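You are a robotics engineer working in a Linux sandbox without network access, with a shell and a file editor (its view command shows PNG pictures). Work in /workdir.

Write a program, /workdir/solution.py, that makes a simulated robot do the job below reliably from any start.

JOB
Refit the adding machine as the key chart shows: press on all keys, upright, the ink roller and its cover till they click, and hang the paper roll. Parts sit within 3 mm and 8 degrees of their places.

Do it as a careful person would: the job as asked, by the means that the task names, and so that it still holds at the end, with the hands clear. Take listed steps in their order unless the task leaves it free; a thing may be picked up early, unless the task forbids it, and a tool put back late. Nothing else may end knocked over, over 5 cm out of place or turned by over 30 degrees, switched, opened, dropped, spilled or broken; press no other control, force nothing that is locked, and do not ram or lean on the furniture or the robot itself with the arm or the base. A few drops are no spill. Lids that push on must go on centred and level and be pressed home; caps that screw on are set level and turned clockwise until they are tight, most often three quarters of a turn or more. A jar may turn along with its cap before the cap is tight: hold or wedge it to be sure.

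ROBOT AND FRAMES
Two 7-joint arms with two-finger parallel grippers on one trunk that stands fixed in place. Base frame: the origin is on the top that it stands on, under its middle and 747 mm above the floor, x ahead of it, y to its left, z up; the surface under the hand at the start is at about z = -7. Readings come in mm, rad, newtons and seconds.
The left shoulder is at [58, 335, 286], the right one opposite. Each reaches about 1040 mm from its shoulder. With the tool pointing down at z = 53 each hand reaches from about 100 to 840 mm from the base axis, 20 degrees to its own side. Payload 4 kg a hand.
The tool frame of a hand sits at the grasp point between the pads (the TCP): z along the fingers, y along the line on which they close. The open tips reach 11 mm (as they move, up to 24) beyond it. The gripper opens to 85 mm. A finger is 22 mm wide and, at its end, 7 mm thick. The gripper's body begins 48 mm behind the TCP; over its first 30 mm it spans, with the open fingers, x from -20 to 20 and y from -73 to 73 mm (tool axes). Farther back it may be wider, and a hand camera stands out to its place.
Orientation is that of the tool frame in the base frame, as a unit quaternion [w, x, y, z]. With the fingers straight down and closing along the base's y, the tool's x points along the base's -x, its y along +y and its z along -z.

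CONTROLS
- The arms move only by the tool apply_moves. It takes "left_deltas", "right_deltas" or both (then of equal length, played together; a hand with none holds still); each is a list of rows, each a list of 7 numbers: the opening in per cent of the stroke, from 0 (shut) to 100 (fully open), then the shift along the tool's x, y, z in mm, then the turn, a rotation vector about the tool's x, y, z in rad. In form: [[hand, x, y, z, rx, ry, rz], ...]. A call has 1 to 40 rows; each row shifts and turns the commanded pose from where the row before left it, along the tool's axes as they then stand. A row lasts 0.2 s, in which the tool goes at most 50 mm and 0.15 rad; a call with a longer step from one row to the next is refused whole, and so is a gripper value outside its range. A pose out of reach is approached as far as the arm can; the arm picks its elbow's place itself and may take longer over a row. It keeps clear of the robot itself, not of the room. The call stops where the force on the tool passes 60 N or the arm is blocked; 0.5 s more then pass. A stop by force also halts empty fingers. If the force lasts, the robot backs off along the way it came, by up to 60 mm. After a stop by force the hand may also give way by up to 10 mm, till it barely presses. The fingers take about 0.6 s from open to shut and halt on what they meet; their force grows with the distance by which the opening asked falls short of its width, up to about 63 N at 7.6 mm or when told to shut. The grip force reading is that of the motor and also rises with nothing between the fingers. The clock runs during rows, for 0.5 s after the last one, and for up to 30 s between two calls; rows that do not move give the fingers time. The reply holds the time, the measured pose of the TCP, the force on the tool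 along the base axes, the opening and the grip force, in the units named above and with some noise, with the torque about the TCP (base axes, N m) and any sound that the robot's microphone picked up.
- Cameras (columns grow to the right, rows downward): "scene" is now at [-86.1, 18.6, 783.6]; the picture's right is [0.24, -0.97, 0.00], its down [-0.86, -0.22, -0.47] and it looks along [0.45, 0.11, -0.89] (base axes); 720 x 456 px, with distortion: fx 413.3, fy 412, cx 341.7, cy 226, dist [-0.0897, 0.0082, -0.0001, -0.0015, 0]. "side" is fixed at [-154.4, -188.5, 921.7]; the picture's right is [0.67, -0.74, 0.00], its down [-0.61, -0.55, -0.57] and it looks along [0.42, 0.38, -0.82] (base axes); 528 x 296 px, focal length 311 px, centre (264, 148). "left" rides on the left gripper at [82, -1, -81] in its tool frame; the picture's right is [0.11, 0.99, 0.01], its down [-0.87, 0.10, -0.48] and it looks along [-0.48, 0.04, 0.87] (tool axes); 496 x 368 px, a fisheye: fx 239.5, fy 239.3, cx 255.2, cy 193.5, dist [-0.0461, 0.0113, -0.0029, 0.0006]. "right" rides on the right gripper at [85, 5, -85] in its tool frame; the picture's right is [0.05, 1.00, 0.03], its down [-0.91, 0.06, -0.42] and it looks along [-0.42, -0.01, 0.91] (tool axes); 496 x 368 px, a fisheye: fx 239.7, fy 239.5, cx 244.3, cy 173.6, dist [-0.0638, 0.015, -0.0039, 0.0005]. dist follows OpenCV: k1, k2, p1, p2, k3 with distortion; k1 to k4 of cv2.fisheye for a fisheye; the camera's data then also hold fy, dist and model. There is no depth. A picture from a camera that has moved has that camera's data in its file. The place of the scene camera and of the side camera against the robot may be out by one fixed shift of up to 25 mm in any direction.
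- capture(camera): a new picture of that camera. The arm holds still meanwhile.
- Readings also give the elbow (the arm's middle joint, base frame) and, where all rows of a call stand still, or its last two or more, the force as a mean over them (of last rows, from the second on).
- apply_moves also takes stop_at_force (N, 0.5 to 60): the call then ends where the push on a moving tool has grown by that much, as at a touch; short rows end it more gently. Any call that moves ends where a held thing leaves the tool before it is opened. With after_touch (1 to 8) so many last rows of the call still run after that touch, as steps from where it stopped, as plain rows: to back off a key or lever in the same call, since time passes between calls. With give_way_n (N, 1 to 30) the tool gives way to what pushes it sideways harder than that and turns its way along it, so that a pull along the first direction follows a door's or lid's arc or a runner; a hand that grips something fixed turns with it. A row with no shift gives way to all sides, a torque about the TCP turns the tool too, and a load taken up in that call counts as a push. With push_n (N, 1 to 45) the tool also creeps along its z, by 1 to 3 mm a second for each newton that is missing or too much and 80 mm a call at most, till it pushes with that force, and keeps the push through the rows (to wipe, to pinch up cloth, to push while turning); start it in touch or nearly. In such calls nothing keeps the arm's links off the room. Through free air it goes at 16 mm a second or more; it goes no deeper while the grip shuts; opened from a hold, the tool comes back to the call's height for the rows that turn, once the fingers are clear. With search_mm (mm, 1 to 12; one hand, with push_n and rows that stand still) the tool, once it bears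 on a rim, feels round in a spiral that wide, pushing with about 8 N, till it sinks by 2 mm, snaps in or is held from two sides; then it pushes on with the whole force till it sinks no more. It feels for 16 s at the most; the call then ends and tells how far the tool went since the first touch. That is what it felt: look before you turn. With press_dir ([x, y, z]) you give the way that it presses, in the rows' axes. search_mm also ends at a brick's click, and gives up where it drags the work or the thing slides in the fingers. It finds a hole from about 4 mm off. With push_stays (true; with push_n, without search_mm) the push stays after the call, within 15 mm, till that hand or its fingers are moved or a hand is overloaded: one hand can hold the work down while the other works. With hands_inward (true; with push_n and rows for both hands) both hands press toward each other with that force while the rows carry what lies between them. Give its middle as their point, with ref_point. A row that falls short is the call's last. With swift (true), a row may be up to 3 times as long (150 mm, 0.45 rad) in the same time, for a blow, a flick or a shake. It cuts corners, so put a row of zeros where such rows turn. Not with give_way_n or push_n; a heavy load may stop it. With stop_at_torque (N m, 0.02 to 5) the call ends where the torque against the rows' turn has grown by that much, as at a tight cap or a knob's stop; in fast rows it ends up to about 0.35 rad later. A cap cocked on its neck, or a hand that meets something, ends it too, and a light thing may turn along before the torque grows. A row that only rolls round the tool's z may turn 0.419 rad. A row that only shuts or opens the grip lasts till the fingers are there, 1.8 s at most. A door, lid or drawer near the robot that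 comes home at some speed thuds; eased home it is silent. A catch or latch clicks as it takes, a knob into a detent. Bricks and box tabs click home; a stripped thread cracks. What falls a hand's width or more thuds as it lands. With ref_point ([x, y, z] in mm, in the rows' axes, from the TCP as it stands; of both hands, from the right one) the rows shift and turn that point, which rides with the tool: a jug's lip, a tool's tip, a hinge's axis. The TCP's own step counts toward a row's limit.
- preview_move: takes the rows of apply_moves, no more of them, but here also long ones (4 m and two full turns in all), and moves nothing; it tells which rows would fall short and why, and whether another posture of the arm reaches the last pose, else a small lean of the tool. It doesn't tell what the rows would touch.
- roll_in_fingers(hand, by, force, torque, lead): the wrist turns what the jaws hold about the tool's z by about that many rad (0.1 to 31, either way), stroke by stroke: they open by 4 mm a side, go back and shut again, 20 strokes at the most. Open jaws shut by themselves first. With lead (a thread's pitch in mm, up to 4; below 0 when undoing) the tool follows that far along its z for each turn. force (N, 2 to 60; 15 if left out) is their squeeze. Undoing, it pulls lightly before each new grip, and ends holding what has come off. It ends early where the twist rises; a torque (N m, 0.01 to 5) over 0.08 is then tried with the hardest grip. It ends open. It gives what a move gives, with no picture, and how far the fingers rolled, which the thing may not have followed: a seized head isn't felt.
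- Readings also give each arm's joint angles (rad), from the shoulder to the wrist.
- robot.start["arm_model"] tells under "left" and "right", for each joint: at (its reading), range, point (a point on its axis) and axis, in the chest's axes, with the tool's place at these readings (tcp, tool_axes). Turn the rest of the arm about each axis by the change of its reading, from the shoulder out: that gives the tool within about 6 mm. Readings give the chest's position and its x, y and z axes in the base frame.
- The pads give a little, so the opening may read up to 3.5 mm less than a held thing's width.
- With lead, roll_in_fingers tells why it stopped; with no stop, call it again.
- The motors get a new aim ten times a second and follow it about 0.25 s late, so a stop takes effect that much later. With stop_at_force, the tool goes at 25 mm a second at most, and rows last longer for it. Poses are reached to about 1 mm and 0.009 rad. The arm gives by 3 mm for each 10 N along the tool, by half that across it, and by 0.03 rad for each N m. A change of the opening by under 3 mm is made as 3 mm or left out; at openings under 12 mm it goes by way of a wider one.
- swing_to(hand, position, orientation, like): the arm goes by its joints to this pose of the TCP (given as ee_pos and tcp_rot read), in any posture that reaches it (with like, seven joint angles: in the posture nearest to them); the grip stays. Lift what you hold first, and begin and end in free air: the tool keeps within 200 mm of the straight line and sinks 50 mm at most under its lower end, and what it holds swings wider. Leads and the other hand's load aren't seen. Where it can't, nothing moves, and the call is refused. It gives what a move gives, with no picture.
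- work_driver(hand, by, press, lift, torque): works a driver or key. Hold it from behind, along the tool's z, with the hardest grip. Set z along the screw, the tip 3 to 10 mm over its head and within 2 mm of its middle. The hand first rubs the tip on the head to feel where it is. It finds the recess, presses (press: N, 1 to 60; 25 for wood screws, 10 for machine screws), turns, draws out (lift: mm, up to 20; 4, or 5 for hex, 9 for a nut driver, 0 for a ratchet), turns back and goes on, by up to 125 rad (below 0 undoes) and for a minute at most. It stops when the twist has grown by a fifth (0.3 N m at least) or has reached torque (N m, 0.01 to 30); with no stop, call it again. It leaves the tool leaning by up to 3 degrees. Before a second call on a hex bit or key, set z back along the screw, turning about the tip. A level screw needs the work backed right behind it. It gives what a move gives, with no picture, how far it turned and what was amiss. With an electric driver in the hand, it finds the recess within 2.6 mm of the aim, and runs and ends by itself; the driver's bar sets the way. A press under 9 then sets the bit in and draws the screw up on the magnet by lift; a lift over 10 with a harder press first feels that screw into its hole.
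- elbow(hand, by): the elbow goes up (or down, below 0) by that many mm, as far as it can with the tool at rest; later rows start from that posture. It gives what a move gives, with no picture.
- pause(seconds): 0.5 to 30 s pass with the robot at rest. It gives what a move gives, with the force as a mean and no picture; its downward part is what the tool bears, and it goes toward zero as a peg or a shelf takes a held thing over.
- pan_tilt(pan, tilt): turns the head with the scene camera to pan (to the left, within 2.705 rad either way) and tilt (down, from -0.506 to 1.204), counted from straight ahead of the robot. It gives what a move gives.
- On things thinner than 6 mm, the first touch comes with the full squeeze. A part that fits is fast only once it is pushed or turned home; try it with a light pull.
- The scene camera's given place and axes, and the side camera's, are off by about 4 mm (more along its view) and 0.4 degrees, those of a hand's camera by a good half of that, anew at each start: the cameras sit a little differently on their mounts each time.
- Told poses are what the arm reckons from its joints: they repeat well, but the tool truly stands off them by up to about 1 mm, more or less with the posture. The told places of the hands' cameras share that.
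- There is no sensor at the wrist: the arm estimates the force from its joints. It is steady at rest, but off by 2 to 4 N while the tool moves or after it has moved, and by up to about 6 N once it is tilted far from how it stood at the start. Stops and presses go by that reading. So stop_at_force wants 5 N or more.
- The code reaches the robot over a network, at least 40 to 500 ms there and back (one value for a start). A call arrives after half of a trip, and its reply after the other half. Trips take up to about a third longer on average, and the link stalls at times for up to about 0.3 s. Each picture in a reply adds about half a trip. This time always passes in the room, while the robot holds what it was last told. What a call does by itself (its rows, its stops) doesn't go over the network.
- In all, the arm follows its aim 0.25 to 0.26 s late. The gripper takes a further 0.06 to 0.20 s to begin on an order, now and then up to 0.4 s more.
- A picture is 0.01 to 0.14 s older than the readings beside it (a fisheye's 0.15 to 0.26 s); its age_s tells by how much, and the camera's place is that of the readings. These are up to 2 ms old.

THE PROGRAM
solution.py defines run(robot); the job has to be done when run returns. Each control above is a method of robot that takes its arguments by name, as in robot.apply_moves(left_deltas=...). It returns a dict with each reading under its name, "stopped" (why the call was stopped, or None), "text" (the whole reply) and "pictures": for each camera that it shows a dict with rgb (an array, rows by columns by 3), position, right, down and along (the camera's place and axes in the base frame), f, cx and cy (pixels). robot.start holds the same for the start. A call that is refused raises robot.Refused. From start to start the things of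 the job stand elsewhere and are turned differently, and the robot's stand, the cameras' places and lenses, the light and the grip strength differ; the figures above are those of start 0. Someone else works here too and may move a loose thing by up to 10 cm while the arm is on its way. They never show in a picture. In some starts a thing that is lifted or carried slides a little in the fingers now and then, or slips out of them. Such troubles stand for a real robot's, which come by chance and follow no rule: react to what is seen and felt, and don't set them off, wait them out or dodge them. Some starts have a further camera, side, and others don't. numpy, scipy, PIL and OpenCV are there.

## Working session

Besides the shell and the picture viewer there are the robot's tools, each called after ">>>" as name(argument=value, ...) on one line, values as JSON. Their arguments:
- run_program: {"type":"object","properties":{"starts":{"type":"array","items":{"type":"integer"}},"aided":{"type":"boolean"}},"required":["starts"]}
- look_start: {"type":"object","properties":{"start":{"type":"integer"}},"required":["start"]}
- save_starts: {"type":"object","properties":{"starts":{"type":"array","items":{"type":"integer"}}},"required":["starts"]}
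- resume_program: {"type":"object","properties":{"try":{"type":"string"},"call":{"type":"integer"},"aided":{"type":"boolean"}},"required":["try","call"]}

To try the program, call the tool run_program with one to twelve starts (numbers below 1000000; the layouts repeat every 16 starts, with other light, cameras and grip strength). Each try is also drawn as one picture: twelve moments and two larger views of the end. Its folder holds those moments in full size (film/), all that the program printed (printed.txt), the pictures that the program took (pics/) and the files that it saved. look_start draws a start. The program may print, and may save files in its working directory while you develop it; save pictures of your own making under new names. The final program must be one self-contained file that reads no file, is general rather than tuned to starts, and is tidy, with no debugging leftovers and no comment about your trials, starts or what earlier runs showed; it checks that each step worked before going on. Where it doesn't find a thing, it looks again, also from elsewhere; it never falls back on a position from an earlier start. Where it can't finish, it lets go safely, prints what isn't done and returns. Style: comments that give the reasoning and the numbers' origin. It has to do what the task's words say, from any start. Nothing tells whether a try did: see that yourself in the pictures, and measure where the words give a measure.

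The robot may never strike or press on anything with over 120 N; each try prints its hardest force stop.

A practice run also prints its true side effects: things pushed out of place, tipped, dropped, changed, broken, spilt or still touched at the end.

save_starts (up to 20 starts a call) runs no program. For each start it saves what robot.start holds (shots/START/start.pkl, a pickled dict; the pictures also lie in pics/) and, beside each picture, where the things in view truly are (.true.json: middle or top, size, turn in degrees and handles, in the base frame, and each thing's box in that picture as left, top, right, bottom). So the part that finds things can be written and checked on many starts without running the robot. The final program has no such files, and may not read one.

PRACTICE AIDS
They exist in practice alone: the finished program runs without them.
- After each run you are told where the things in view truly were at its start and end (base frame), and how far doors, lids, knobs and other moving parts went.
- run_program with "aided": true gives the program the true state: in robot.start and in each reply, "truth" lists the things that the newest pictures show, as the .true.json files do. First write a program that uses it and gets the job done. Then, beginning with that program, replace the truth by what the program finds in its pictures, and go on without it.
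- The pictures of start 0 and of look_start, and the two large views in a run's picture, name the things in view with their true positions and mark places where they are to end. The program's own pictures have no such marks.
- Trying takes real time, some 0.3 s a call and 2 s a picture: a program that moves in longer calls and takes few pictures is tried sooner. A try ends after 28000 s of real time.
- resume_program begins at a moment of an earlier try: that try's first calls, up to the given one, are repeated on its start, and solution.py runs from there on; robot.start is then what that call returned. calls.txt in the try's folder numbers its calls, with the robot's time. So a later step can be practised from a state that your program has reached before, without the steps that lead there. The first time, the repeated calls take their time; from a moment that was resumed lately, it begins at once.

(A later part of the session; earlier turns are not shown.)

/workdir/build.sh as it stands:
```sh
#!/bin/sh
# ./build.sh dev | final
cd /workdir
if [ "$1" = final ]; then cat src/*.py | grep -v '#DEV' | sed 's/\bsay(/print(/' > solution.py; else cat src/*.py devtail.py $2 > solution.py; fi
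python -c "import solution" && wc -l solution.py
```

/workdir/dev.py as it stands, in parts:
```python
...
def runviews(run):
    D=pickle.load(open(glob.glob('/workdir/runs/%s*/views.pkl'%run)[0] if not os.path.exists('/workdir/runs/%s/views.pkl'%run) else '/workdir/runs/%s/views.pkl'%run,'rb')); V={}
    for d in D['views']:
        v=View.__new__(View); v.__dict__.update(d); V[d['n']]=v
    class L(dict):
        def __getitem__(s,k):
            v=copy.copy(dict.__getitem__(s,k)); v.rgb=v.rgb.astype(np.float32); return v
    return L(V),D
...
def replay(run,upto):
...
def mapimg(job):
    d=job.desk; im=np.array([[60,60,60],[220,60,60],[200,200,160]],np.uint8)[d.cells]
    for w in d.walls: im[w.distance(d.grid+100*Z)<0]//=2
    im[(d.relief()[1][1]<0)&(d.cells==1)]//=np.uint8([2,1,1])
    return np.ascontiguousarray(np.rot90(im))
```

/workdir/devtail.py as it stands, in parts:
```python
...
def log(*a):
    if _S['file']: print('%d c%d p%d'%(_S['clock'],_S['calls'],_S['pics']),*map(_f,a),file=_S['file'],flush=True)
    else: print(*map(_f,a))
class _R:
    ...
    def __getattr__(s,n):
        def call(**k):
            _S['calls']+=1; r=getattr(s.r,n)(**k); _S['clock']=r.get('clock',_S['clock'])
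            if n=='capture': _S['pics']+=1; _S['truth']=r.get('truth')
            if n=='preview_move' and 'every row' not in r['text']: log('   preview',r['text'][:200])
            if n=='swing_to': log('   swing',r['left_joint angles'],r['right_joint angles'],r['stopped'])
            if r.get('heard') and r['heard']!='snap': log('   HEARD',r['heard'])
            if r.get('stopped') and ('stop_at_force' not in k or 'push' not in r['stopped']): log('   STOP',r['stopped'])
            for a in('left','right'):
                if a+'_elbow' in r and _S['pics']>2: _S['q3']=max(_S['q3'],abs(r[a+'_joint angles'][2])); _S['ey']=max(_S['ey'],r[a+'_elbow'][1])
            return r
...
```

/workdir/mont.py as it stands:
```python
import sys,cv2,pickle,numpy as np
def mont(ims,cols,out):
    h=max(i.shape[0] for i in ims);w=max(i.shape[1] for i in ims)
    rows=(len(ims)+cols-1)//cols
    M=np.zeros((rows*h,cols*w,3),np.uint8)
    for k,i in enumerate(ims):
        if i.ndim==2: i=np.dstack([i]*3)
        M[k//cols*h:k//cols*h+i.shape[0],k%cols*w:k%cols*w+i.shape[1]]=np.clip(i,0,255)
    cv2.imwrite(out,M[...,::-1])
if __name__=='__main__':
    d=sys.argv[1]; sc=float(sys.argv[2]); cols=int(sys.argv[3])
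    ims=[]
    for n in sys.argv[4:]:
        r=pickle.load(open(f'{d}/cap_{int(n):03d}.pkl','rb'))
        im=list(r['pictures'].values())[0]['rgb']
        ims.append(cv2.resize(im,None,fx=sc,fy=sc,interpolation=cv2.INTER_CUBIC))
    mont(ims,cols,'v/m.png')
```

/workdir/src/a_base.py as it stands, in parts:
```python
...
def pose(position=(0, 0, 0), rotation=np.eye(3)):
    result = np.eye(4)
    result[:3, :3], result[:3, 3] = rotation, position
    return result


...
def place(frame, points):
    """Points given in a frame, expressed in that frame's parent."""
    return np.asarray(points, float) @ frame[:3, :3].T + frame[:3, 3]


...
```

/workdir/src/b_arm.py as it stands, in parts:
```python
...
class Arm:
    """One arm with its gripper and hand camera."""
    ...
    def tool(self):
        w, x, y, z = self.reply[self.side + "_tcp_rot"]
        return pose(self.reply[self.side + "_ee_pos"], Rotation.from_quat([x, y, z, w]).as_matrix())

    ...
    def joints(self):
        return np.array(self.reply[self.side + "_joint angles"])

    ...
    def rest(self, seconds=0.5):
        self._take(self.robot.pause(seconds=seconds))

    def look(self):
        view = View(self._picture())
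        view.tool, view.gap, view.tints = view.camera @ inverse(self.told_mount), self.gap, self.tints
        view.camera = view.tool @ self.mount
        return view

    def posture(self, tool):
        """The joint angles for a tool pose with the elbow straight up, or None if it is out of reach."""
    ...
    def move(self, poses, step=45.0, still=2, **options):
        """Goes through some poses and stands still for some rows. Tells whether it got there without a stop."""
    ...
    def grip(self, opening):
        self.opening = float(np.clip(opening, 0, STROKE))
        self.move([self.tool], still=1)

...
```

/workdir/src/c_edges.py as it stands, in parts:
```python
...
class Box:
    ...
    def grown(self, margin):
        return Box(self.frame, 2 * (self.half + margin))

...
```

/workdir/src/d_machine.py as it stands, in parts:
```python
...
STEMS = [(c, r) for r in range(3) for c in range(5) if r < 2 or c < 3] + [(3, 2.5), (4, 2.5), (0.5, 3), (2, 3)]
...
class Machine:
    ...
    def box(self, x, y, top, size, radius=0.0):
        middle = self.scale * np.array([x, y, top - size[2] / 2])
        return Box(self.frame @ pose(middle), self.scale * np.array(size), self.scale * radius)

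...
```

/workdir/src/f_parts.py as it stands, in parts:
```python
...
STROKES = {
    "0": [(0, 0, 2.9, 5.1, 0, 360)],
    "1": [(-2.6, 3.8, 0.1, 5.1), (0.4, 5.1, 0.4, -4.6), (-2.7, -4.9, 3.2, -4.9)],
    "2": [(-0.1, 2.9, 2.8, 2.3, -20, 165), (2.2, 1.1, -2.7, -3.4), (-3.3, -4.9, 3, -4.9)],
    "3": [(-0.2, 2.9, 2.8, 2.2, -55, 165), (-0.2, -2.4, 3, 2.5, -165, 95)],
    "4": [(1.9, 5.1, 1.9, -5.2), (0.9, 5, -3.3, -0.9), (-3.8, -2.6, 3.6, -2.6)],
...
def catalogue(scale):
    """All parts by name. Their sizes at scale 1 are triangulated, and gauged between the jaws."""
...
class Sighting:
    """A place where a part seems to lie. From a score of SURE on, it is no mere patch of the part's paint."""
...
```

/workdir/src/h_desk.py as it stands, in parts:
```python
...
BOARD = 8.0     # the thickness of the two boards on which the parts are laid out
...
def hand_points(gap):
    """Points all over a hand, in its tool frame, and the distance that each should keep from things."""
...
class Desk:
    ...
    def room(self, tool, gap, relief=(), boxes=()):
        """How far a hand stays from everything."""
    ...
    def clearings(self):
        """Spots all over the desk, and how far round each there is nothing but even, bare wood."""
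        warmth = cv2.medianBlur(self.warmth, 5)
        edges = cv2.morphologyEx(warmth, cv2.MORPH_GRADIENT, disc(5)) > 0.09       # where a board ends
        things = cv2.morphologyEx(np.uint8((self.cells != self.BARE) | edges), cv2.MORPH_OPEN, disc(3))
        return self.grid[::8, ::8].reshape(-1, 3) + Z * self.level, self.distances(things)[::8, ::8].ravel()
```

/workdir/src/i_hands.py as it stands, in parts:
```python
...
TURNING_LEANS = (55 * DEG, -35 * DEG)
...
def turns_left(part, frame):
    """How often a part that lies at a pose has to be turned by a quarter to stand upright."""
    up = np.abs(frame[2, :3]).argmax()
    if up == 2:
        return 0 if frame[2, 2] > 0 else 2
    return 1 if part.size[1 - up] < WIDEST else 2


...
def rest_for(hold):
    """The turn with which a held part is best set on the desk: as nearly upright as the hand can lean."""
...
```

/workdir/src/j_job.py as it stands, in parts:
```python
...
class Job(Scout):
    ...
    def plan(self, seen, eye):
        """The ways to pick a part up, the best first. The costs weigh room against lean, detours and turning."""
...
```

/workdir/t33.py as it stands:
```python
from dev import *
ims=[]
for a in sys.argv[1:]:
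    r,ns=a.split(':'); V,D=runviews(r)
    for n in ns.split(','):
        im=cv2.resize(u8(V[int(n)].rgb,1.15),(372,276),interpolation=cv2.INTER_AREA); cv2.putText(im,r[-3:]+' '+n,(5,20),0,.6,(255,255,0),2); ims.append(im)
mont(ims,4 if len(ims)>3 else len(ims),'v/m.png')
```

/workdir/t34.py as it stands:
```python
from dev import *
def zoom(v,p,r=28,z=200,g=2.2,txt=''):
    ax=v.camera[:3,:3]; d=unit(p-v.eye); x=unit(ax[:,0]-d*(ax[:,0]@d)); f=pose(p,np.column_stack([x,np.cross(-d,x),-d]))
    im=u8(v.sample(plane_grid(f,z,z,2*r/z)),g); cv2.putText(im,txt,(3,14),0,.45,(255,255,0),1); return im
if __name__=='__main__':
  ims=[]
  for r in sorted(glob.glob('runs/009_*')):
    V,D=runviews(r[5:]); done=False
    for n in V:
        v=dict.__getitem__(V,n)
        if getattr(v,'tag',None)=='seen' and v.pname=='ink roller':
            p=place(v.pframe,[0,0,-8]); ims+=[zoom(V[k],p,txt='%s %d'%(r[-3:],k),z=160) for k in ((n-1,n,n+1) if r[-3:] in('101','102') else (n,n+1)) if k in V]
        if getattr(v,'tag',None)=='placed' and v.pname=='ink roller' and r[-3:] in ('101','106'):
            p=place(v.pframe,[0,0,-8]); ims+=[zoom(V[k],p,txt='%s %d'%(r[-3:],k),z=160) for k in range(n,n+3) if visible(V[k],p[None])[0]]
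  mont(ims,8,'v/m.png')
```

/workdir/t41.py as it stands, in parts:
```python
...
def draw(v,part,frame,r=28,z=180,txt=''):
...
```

```bash
cd /workdir && sed -i "s/'push' not in r\['stopped'\]/'as much as was asked' not in r['stopped']/" devtail.py && cat > lg.sh <<'EOF'
#!/bin/sh
# lg.sh RUNPREFIX : setbacks of each run
for d in runs/$1*; do echo "== $d"; grep -E "SETBACK|STOP|HEARD|END|  new|moved|Error|say" $d/log.txt | grep -v "as much as was asked" | cut -c1-${2:-170}; done
EOF
chmod +x lg.sh; ./lg.sh 011; grep -v "as much as" runs/011_start101/log.txt | tail -32 | cut -c1-170 | head -20
```

```text
== runs/011_start101
96 c40 p14    say One look was left out: the right hand finds no place to look from.
1027 c510 p98 SETBACK there is no room yet to grip the 8 [121.6 431.3  91.1] 85.30 
1043 c519 p100 SETBACK there is no room yet to grip the 6 [147.6 251.4  90.7] 85.30 
1057 c528 p102 SETBACK there is no room yet to grip the 8 [122.9 432.6  94.4] 85.30 
1105 c553 p105 SETBACK there is no free spot for the 6 [117.2 261.8  61.7] 19.10 
1120 c554 p105 SETBACK2 there is no free spot for the 6 19.10 
1120 c554 p105 SETBACK2 there is no free spot for the 6 19.10 
1120 c554 p105 SETBACK2 there is no free spot for the 6 19.10 
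1166 c559 p105 END real 984 cpu 113 q3 0.88 elbow y 504.00 missing ['0', '1', '2', '3', '6', '7', '8', 'point', 'divide', 'ink roller', 'cover', 'paper roll']
== runs/011_start102
89 c40 p14    say One look was left out: the right hand finds no place to look from.
1546 c860 p159 SETBACK there is no free spot for the ink roller [228.  -50.   55.3] 29.10 
1551 c861 p159 SETBACK2 there is no free spot for the ink roller 29.10 
1551 c861 p159 SETBACK2 there is no free spot for the ink roller 29.10 
1551 c861 p159 SETBACK2 there is no free spot for the ink roller 29.10 
1575 c865 p159 END real 1297 cpu 103 q3 0.97 elbow y 446.10 missing ['ink roller', 'cover', 'paper roll']
== runs/011_start108
300 c142 p38 SETBACK the left arm fell short of a pose [146.6 360.2 128.7] 85.10 
500 c254 p56 SETBACK the times has been moved [164.9 487.9  38.9] 26.90 
506 c258 p57   new [('times', 0.95, 94, 443, 3)]
1491 c805 p146 SETBACK the 7 is not where it was seen [ 407.1 -194.9   72. ] 85.10 
1500 c808 p147 SETBACK the 7 is not where it was seen [433.2 358.4  86.2] 85.10 
1529 c822 p152 SETBACK there is no room yet to grip the point [441.1 296.4  85.6] 85.10 
1633 c871 p164 SETBACK there is no room yet to grip the point [305.1 294.3  87.9] 85.10 
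1745 c923 p177 SETBACK there is no free spot for the point [319.7 201.3  59. ] 17.60 
1752 c924 p177 SETBACK2 there is no free spot for the point 17.60 
1752 c924 p177 SETBACK2 there is no free spot for the point 17.60 
1752 c924 p177 SETBACK2 there is no free spot for the point 17.60 
1781 c929 p177 END real 1453 cpu 124 q3 0.96 elbow y 539.00 missing ['point', 'ink roller', 'cover', 'paper roll']
== runs/011_start99
446 c230 p54 SETBACK the left arm fell short of a pose [ 118.3 -229.2  240.1] 28.70 
598 c320 p69 SETBACK the equals is not where it was seen [ 183.9 -104.6   74.1] 85.00 
603 c323 p70   new [('equals', 0.92, 175, -240, 9)]
705 c381 p80    STOP stopped in row 2 (left hand): the held thing left the tool; the commanded pose is now the measured one
1360 c767 p145 SETBACK the equals did not click home [218.   83.9  83. ] 19.60 
1362 c768 p145    HEARD pop
1365 c770 p146   new [('equals', 0.5, 178, 147, 9), ('equals', 0.5, 199, 134, 45)]
1410 c791 p152 SETBACK the equals has been moved [224.5 132.4  95.4] 28.30 
1417 c794 p153   new [('equals', 0.49, 213, 125, 45)]
1451 c813 p156 SETBACK there is no free spot for the 5 [ 114.  -261.2   62.7] 19.60 
1461 c814 p156 SETBACK2 there is no free spot for the 5 19.60 
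1461 c814 p156 SETBACK2 there is no free spot for the 5 19.60 
1461 c814 p156 SETBACK2 there is no free spot for the 5 19.60 
1498 c819 p156 END real 1275 cpu 124 q3 1.07 elbow y 532.00 missing ['5', 'equals', 'ink roller', 'cover', 'paper roll']
1104 c552 p105   gap 19.10 19.30 32.10 [ 0.06 -0.22 -0.28]
1105 c553 p105 SETBACK there is no free spot for the 6 [117.2 261.8  61.7] 19.10 
1120 c554 p105 SETBACK2 there is no free spot for the 6 19.10 
1120 c554 p105 SETBACK2 there is no free spot for the 6 19.10 
1120 c554 p105 SETBACK2 there is no free spot for the 6 19.10 
1120 c554 p105 Traceback (most recent call last):
  File "solution.py", line 2030, in fetch
    (self.fit if self.best_seat(self.arm, self.load) else self.set_down)()
    ~~~~~~~~~~~~~~~~~~~~~~~~~~~~~~~~~~~~~~~~~~~~~~~~~~~~~~~~~~~~~~~~~~~~^^
  File "solution.py", line 1942, in set_down
    frame = self.landing(shunned)
  File "solution.py", line 1935, in landing
    raise Setback(f"there is no free spot for the {hold.part.name}")
<run_path>.Setback: there is no free spot for the 6

During handling of the above exception, another exception occurred:

Traceback (most recent call last):
  File "solution.py", line 2160, in run
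    step()
```

```bash
cd /workdir && grep -v "as much as" runs/011_start101/log.txt | grep -E "calibrated|survey|seen|grasp|set down" | cut -c1-150 | tail -42; echo; grep -v "as much as" runs/011_start108/log.txt | awk '$1>1490' | cut -c1-150 | head -24
```

```text
258 c113 p35 seen plus 0.94 0.97 [ 214.47 -159.48   15.79] 65.95 tilt 0.00
258 c113 p35 grasp 0.72 19.30 28.30 lean 0 [ -1.27 513.15  40.21  -0.     0.    -2.3 ]
319 c143 p40 seen minus 0.96 0.98 [289.43 335.42  14.95] 8.27 tilt 0.00
319 c143 p40 grasp 6.91 19.30 28.30 lean -0.25 [  0.01 229.96  39.2    0.25   0.03  -1.43]
352 c159 p42 set down minus True [0.15 0.12 7.44] [395.   305.     5.05] 0
362 c165 p44 seen minus 0.97 0.98 [394.93 305.67  15.74] 8.59 tilt 0.00
362 c165 p44 grasp 0.73 19.30 28.30 lean 0 [ -0.07 335.7   40.01  -0.     0.     0.22]
417 c193 p49 seen times 0.96 0.97 [332.4  423.    16.37] 92.82 tilt 0.00
417 c193 p49 grasp 0.78 19.30 28.30 lean 0 [  0.33 287.78  40.4    0.     0.    -1.85]
481 c227 p54 seen 4 0.94 0.95 [203.96 455.74  14.65] 140.67 tilt 0.00
481 c228 p54 grasp 7.05 19.30 28.30 lean -0.25 [  0.72 195.46  39.3   -0.04   0.25   0.16]
516 c244 p56 set down 4 True [ 0.53  0.02 -0.47] [283.   513.     5.45] 0
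526 c250 p58 seen 4 0.94 0.95 [283.03 512.81   6.98] 94.26 tilt 0.00
526 c250 p58 grasp 0.70 19.30 28.30 lean 0 [  0.69 288.36  31.65   0.    -0.    -0.61]
593 c287 p63 seen equals 0.94 0.91 [313.74 297.02  15.1 ] 83.15 tilt 0.00
593 c287 p63 grasp 1.12 19.30 28.30 lean 0 [ -0.13 255.76  39.06   0.    -0.     0.01]
662 c322 p68 seen 1 0.94 0.95 [234.58 425.19  14.5 ] -125.73 tilt 0.00
662 c322 p68 grasp 7.03 19.30 28.30 lean -0.25 [  0.48 200.74  38.82   0.22   0.11  -1.1 ]
692 c336 p70 set down 1 True [ 0.55 -0.87 -0.72] [123.    49.     5.13] 0
708 c344 p72 seen 7 0.94 0.94 [286.72 387.43  15.51] 176.76 tilt 0.00
708 c344 p72 grasp 6.78 19.30 28.30 lean -0.25 [  0.27 235.16  39.83  -0.24   0.08   1.25]
742 c361 p74 set down 7 True [-0.49 -0.16  0.69] [283.   -15.     5.13] 0
752 c367 p76 seen point 0.75 0.91 [374.97 250.37  11.26] 149.64 tilt 33.03
752 c367 p76 grasp 8.17 19.30 28.30 lean -0.60 [ -0.27 323.26  36.77  -0.02   0.01   1.31]
793 c387 p78 set down point True [ 0.75 -0.02  0.32] [331.   -15.     5.13] 0
807 c394 p80 seen 9 0.93 0.94 [284.04 437.32  15.92] -139.18 tilt 0.00
807 c394 p80 grasp 0.86 19.30 28.30 lean 0 [  0.45 248.37  40.26   0.    -0.     1.84]
873 c426 p85 seen 0 0.93 0.95 [384.54 386.22  15.45] 83.46 tilt 0.00
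873 c426 p85 grasp 5.72 19.30 28.30 lean 0 [  0.17 329.29  39.67  -0.    -0.    -1.86]
907 c443 p87 set down 0 True [0.27 0.03 1.23] [219. -31.   5.] 0
921 c452 p89 seen 5 0.94 0.96 [229.12 373.5   15.5 ] -67.20 tilt 0.00
921 c453 p89 grasp 7.13 19.30 28.30 lean -0.25 [  0.26 178.89  39.7   -0.04   0.25   0.14]
953 c468 p91 set down 5 True [-0.13 -0.42  8.38] [347. 337.   5.] 0
963 c474 p93 seen 5 0.94 0.96 [345.8  336.96  15.03] -66.96 tilt 0.00
963 c474 p93 grasp 0.66 19.30 28.30 lean 0 [  0.02 285.79  39.24   0.     0.     0.38]
1027 c510 p98 seen 8 0.92 0.94 [105.13 397.33   7.16] 167.09 tilt 0.00
1043 c519 p100 seen 6 0.88 0.91 [116.99 273.24   7.35] 1.42 tilt 0.00
1057 c527 p102 seen 8 0.91 0.93 [105.42 397.62   7.15] 166.96 tilt 0.00
1074 c537 p104 seen 6 0.87 0.90 [116.72 273.5    7.37] 1.72 tilt 0.00
1074 c538 p104 grasp 17.01 19.30 28.30 lean -0.72 [-0.87 88.77 31.33  0.45  0.57 -0.67]
    raise Setback(f"the {part.name} could not be set down")
<run_path>.Setback: the 6 could not be set down

1491 c805 p146 SETBACK the 7 is not where it was seen [ 407.1 -194.9   72. ] 85.10 
1500 c808 p147 SETBACK the 7 is not where it was seen [433.2 358.4  86.2] 85.10 
1529 c822 p152   ways [(-0.08, 0), (-0.27, 0), (-0.48, 1), (-0.52, -1), (-0.84, 0), (-0.96, 0)] [0.68 0.48 0.56 0.58 0.55]
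1529 c822 p152 seen point 0.47 1.59 [470.28 256.95   8.31] 33.87 tilt 90.00
1529 c822 p152 SETBACK there is no room yet to grip the point [441.1 296.4  85.6] 85.10 
1563 c838 p157   ways [(-0.01, 0), (-0.31, 0), (-0.48, 1), (-0.52, -1), (-0.87, 0), (-0.95, 0)] [0.61 0.47 0.56 0.59 0.49]
1563 c838 p157 seen point 0.45 1.80 [469.   257.11   9.16] 65.45 tilt 100.84
1563 c838 p157 grasp 17.09 17.64 26.64 lean 0.45 [ -0.18 413.29  31.19  -0.05  -0.26  -0.25]
1578 c843 p158   there 0.56 0.00 [0. 0. 0.] True
1589 c850 p158   gap 17.60 17.64 65.50 [-0.13  0.44 -0.36]
1604 c857 p159 set down point True [ 0.26 -0.67  1.32] [331.  257.    1.4] 1
1633 c871 p164   ways [(0.11, 0), (-0.2, 0), (-0.48, 1), (-0.52, -1), (-0.89, 0), (-0.92, 0)] [0.7  0.78 0.57 0.57 0.55]
1633 c871 p164 seen point 0.47 1.39 [329.17 252.72   8.16] -120.38 tilt 90.00
1633 c871 p164 SETBACK there is no room yet to grip the point [305.1 294.3  87.9] 85.10 
1644 c874 p164    swing [0.187, 0.07, 0.052, 1.81, -0.005, 1.26, -2.255] [-0.094, -0.106, 0.367, 1.881, 0.037, 1.361, 0.749] None
1670 c887 p169   ways [(-0.2, 0), (-0.47, 0), (-0.48, 1), (-0.52, -1), (-0.87, 0), (-0.89, 0)] [0.68 0.55 0.57 0.57 0.79]
1670 c887 p169 seen point 0.46 1.27 [329.16 252.73   8.09] -126.08 tilt 90.00
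1670 c887 p169 grasp 13.61 17.64 26.64 lean 0 [ -0.28 280.16  28.76   0.    -0.    -1.76]
1681 c891 p170   there 0.92 0.00 [0. 0. 0.] True
1686 c894 p170   gap 17.60 17.64 81.30 [ 0.37 -0.23 -0.04]
1697 c900 p171 set down point True [ 0.27 -0.67 -0.43] [315.  193.    1.4] 1
1726 c915 p176   ways [(-0.08, 0), (-0.3, 0), (-0.48, 1), (-0.52, -1), (-0.84, 0), (-0.87, 0)] [0.61 0.58 0.57 0.77 0.57]
1726 c915 p176 seen point 0.47 1.36 [315.15 192.24   8.08] 58.42 tilt 90.00
1726 c915 p176 grasp 8.28 17.64 26.64 lean -0.60 [ -0.46 290.02  28.81  -0.6    0.01   1.56]
```

```bash
cd /workdir && cat > t44.py <<'EOF'
# t44.py run:lastpic,lastpic ... draws 'seen' groups with the fitted box
from dev import *
from t41 import draw
from t34 import zoom
def group(V,n):
    last=V[n]; return [V[k] for k in range(n-last.count+1,n+1)],last
if __name__=='__main__':
  ims=[]
  for a in sys.argv[1:]:
    r,ns=a.split(':'); V,D=runviews(r)
    for n in ns.split(','):
        raw=n.endswith('r'); n=int(n.rstrip('r'))
        vs,last=group(V,n); part=catalogue(last.mscale)[last.pname]; R=part.size.max()*.5+10
        ims+=[zoom(v,last.pframe[:3,3],R,180,1.5,str(v.n)) if raw else draw(v,part,last.pframe,R,180,str(v.n)) for v in vs]+[np.zeros((180,180,3))]*(5-len(vs))
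  mont(ims,5,'v/m.png')
EOF
python t44.py 011_start108:152r,152,157r,164r,164,176r
```

```text
(no output)
```

View /workdir/v/m.png

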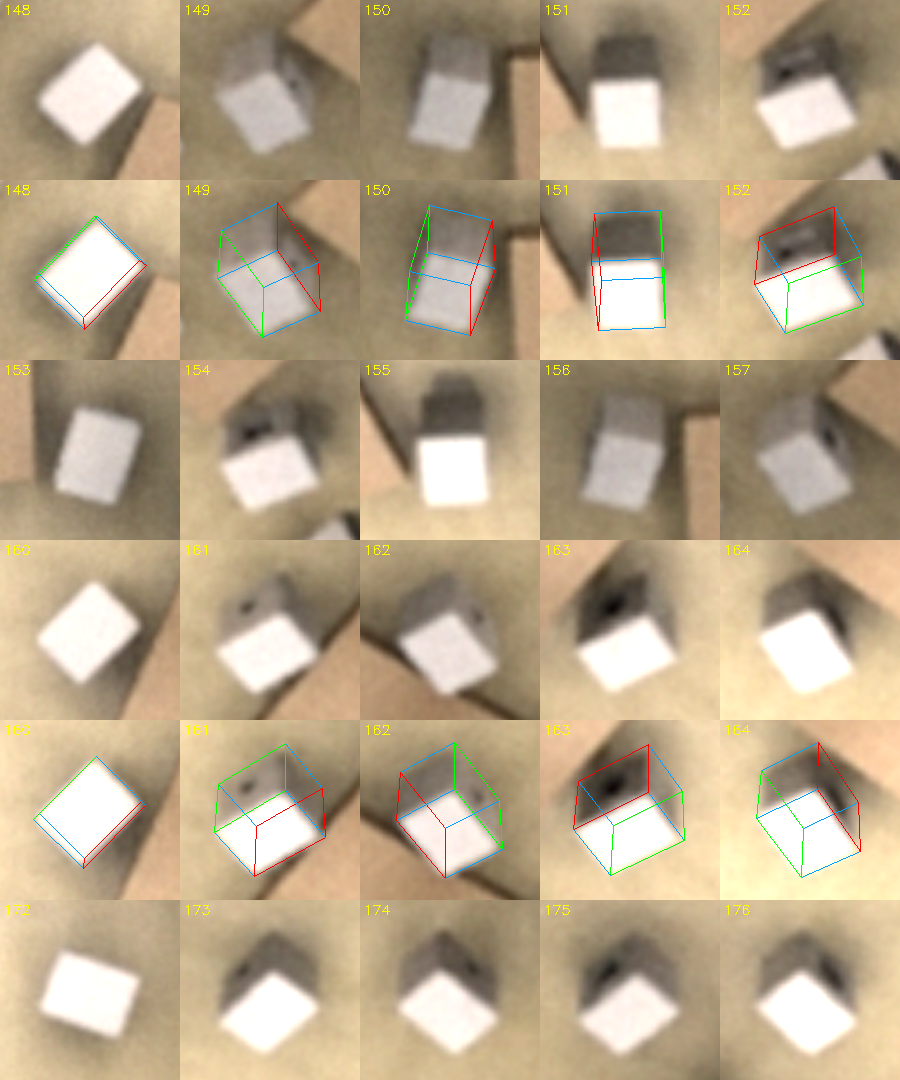

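```bash
cd /workdir && cat > t45.py <<'EOF'
from dev import *
def setarm(job,v):
    a=job.arm=getattr(job,v.side); a.reply=dict(a.reply); x,y,z,w=Rotation.from_matrix(v.tool[:3,:3]).as_quat()
    a.reply[a.side+'_tcp_rot']=[w,x,y,z]; a.reply[a.side+'_ee_pos']=v.tool[:3,3]; q=a.posture(v.tool)
    if q is not None: a.reply[a.side+'_joint angles']=q
if __name__=='__main__':
  job,V=replay('011_start108',164); v=V[164]; setarm(job,v); job.layout={n:STEMS[k] for k,n in enumerate(STROKES)}
  seen=Sighting(1,job.parts[v.pname],v.pframe); eye=V[160].eye
  relief=job.desk.relief(seen.part.box(seen.frame).grown(2.5),eye)
  for g in job.plan(seen,eye):
    if g.hold.lean in TURNING_LEANS and g.opening>g.hold.width+6:
        pts,keep=hand_points(round(g.opening)); P=place(g.tool,pts); h=np.where(keep>0,P[:,2]-job.desk.level-BOARD-keep,99)
        print('%.1f'%g.cost,'%.2f'%g.hold.lean,'%.1f'%g.hold.width,'room %.1f'%job.desk.room(g.tool,g.opening,relief),'%.1f'%job.desk.room(g.tool,g.opening),'%.1f'%h.min(),pts[h.argmin()],turns_left(seen.part,rest_for(g.hold)))
  im=mapimg(job); s,c=job.desk.clearings(); cl=np.rot90(np.clip(c.reshape(100,50)*6,0,255)); 
  mont([im,cv2.resize(cl,(800,400),interpolation=0)],1,'v/m.png')
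EOF
python t45.py
```

```text
16.4 -0.61 17.6 room 6.0 11.8 11.8 [108. -25. -72.] 1
17.5 -0.61 13.9 room 2.2 11.8 11.8 [108.  25. -72.] 1
235.0 -0.61 17.6 room -22.1 -22.1 11.8 [108.  25. -72.] 0
```

View /workdir/v/m.png

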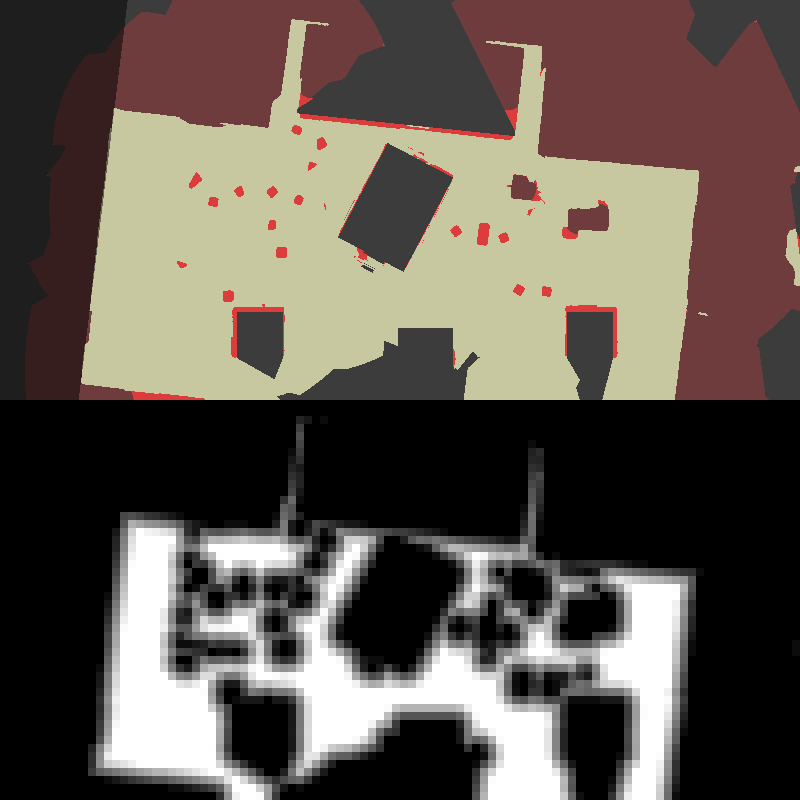

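```bash
cd /workdir && grep -v "as much as" runs/011_start99/log.txt | awk '$1>1300 && $1<1452' | cut -c1-170; grep -v "as much as" runs/011_start99/log.txt | awk '$1>665 && $1<725' | cut -c1-150; grep -v "as much as" runs/011_start102/log.txt | awk '$1>1490' | cut -c1-150 | head -5; python t33.py 011_start99:144,145,146,152
```

```text
1308 c735 p140   landed 6 True [-0.49  0.44 -0.22] [-0.4  2.3 -0.7] 0 19.60
1316 c740 p140   press 15 True [ 0.87  0.3  -1.29] 1
1323 c745 p142 seen equals 0.92 0.93 [232.79 -78.04   6.82] -90.43 tilt 0.00
1323 c745 p142 grasp 0.72 19.66 28.66 lean 0 [  0.97 305.6   30.97   0.    -0.    -0.98]
1331 c749 p143   there 0.89 0.00 [0. 0. 0.] True
1337 c753 p143   gap 19.60 19.66 54.30 [-0.38  0.16 -0.13]
1342 c756 p144   hold 0.00 [-0.75  0.75  0.  ] True
1342 c756 p144   track 0.91 [-0.29 -0.56  0.19] 0.18
1344 c758 p145   hold 0.00 [-0.75  0.75  0.  ] True
1344 c758 p145   track 0.92 [-0.3  -0.29 -0.37] 0.03
1350 c761 p145   landed equals True [ 0.26  0.26 -0.99] [ 2.   0.9 -3.3] 1 19.60
1359 c766 p145   press 15 False [-1.69  0.52 -4.52] 1
1360 c767 p145 SETBACK the equals did not click home [218.   83.9  83. ] 19.60 
1362 c768 p145    HEARD pop
1365 c770 p146   new [('equals', 0.5, 178, 147, 9), ('equals', 0.5, 199, 134, 45)]
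1393 c784 p151   ways [(-0.67, 0), (-0.72, 0), (-0.76, 0), (-0.91, 0), (-0.92, 0), (-0.94, 0)] [0.26 0.23 0.29 0.4  0.29]
1393 c784 p151 seen equals 0.46 1.16 [190.15 131.8   56.59] -89.32 tilt 90.00
1393 c784 p151 grasp 8.54 19.66 28.66 lean 0.96 [  1.25 486.55  86.31   0.91   0.31   1.9 ]
1410 c791 p152   there 0.27 0.12 [ 8. -7.  0.] True
1410 c791 p152 SETBACK the equals has been moved [224.5 132.4  95.4] 28.30 
1417 c794 p153   new [('equals', 0.49, 213, 125, 45)]
1429 c801 p155 seen 5 0.83 0.96 [ 127.48 -275.95   11.73] 52.31 tilt 30.20
1429 c802 p155 grasp 10.09 19.66 28.66 lean -0.72 [ 0.82 90.8  34.02 -0.42  0.5  -0.14]
1444 c809 p156   there 0.68 0.00 [-2. -2.  0.] True
1449 c812 p156   gap 19.60 19.66 54.40 [ 0.1  -0.21  0.37]
1451 c813 p156 SETBACK there is no free spot for the 5 [ 114.  -261.2   62.7] 19.60 
667 c357 p77 seen 4 0.93 0.95 [305.53 356.72  14.31] -93.79 tilt 0.00
667 c357 p77 grasp 0.80 19.66 28.66 lean 0 [  0.11 246.99  38.71   0.    -0.     1.4 ]
674 c361 p78   there 0.77 0.00 [0. 0. 0.] True
685 c368 p78   gap 19.60 19.66 54.10 [-0.54 -0.3   0.91]
689 c371 p79   hold 0.00 [-1.5   2.25  0.  ] True
689 c371 p79   track 0.87 [-0.43  2.66  0.32] 0.29
691 c373 p80   hold 0.00 [ 0.75 -0.75  0.  ] True
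691 c373 p80   track 0.81 [-0.38 -0.34 -0.03] 0.03
700 c378 p80   landed 4 True [ 0.18 -0.03 -1.96] [ 1.2 -0.9 -3.4] 1 19.60
705 c381 p80    STOP stopped in row 2 (left hand): the held thing left the tool; the commanded pose is now the measured one
708 c383 p80   press 15 True [ 0.64 -0.51 -2.04] 1
716 c390 p82 seen 8 0.94 0.96 [205.09 402.01   6.73] 95.52 tilt 0.00
716 c391 p82 grasp 7.66 19.66 28.66 lean -0.45 [  0.5  164.93  31.84  -0.41   0.18   1.16]
724 c395 p83   there 0.72 0.00 [0. 0. 0.] True
1517 c848 p158   ways [(0.11, 0), (0.07, 0), (0.02, 1), (-0.52, -1)] [0.62 0.69 0.68 0.68 0.64]
1517 c848 p158 seen ink roller 0.89 2.00 [219.18 -46.62   7.1 ] -108.28 tilt 90.00
1517 c848 p158 grasp 8.89 29.07 38.07 lean -0.60 [  1.03 327.11  24.86   0.59   0.13  -1.35]
1539 c856 p159   there 0.76 0.00 [-2.  1.  0.] True
1544 c859 p159   gap 29.10 29.07 20.00 [ 0.18 -0.13 -0.06]
```

View /workdir/v/m.png

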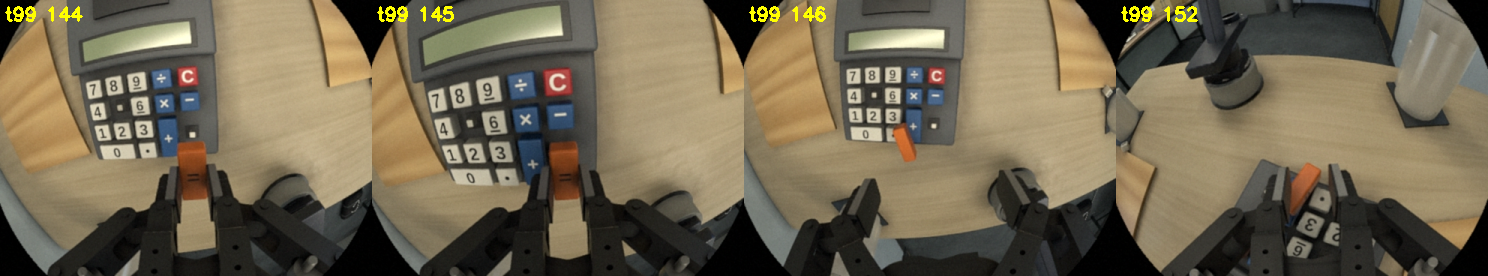

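```bash
cd /workdir && ls runs/011_start99 | head; grep -E "^ *(37[7-9]|38[0-3]|76[0-8])\b" runs/011_start99/calls.txt | cut -c1-260
```

```text
calls.txt
film
film.png
log.txt
pics
printed.txt
solution.py
views.pkl
377 699.3 s apply_moves
378 700.6 s pause
379 702.2 s apply_moves
380 703.7 s apply_moves
381 705.2 s apply_moves
382 706.6 s apply_moves
383 708.7 s apply_moves
760 1349.3 s apply_moves
761 1350.8 s pause
762 1352.1 s apply_moves
763 1353.7 s apply_moves
764 1355.1 s apply_moves
765 1356.5 s apply_moves
766 1359.1 s apply_moves
767 1360.4 s apply_moves
768 1362.4 s apply_moves
```

```bash
cd /workdir
cat > x_rel.py <<'EOF'
def run(robot):
    a=Arm(robot,'right')
    def st(t): print(t,a.tool[:3,3].round(1),a.gap,a.force,a.reply['right_gripper_force'],a.reply.get('stopped'),a.reply.get('heard'))
    a.opening=13.66; st('start')
    a.grip(24.66); st('open'); print(a.reply['text'][:300])
    a.move([a.tool@pose(-14.5*Z)],step=10); st('back')
    a.rest(); st('rest')
    a.look()
EOF
./build.sh dev x_rel.py
```

```text
2219 solution.py
```

>>> resume_program(try="011_start99", call=761)

```text
start 99: the program ran to its end; ended at 1356 s after 5 calls; force stops 0; side effects: calc plus is still touched; calc equals is still touched; picture: runs/012_start99/film.png
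truly, at the start (base frame, mm): adding machine middle [336.0, 84.0, 39.0], turned -117.0 degrees; paper roll middle [346.0, -245.0, 29.0], turned 77.0 degrees; seven keycap middle [358.0, 385.0, 12.0], turned 98.0 degrees; eight keycap middle [205.0, 403.0, 4.0], turned 95.0 degrees; nine keycap middle [223.0, 332.0, 4.0], turned -130.0 degrees; divide keycap middle [446.0, 223.0, 12.0], turned -177.0 degrees; clear keycap middle [250.0, 415.0, 4.0], turned -107.0 degrees; four keycap middle [305.0, 357.0, 12.0], turned -94.0 degrees; five keycap middle [127.0, -276.0, 10.0], turned 53.0 degrees; six keycap middle [190.0, 251.0, 4.0], turned -10.0 degrees; times keycap middle [296.0, 330.0, 12.0], turned 6.0 degrees; minus keycap middle [118.0, -229.0, 4.0], turned -102.0 degrees; one keycap middle [272.0, 261.0, 12.0], turned 151.0 degrees; two keycap middle [118.0, -188.0, 4.0], turned -93.0 degrees; three keycap middle [514.0, 390.0, 12.0], turned -127.0 degrees; plus keycap middle [469.0, 357.0, 12.0], turned 164.0 degrees
truly, at the end (base frame, mm): adding machine middle [335.0, 89.0, 44.0], turned -116.0 degrees; paper roll middle [347.0, -245.0, 29.0], turned 77.0 degrees; seven keycap middle [322.0, 153.0, 44.0], turned -115.0 degrees; eight keycap middle [311.0, 130.0, 44.0], turned -115.0 degrees; nine keycap middle [299.0, 107.0, 44.0], turned -115.0 degrees; divide keycap middle [288.0, 83.0, 44.0], turned -114.0 degrees; clear keycap middle [277.0, 60.0, 44.0], turned -116.0 degrees; four keycap middle [298.0, 165.0, 46.0], turned -116.0 degrees; five keycap middle [127.0, -276.0, 10.0], turned 52.0 degrees; six keycap middle [276.0, 118.0, 46.0], turned -116.0 degrees; times keycap middle [265.0, 94.0, 46.0], turned -116.0 degrees; minus keycap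 middle [254.0, 71.0, 46.0], turned -116.0 degrees; one keycap middle [275.0, 176.0, 47.0], turned -115.0 degrees; two keycap middle [264.0, 152.0, 47.0], turned -116.0 degrees; three keycap middle [253.0, 129.0, 47.0], turned -117.0 degrees; plus keycap middle [230.0, 111.0, 48.0], turned -116.0 degrees
start [216.8  86.7  65. ] 19.6 [ 2.   0.9 -3.3] 54.3 None None
open [216.   85.1  64.6] 24.1 [-0.3 -2.5 -1.6] 0.1 None None
clock: 1352.6
left_ee_pos: [295.8, 460.3, 330.7]
left_tcp_rot: [-0.001, 0.989, -0.149, -0.001]
left_contact_force: [1.3, -0.7, 1.3]
left_mean force: [1.24, -0.75, 1.39]
left_wrist_torque: [0.17, 0.13, -0.16]
left_finger_gap: 0.0
left_gripper_force: 49.1
left_joint angles: [0.412, -0.166, 0.784, 1.89
back [217.8  86.   75.6] 24.5 [  3.3  -0.7 -12.7] 0.2 None None
rest [217.7  86.   75.7] 24.5 [  3.3  -0.7 -12.5] 0.0 None None
```

```bash
cd /workdir; python t44.py 011_start102:158r,158; grep -h landed runs/009_*/log.txt runs/011_*/log.txt | awk '{print}' | python -c "
import sys,re,numpy as np
v=[float(re.findall(r'\[(.*?)\]',l)[0].split()[2]) for l in sys.stdin if 'roll' not in l and 'cover' not in l]
print(np.histogram(v,np.arange(-4,10)))"
```

```text
(array([ 0, 13, 39, 46, 34, 45, 41, 13,  2,  0,  1,  1,  0]), array([-4, -3, -2, -1,  0,  1,  2,  3,  4,  5,  6,  7,  8,  9]))
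```

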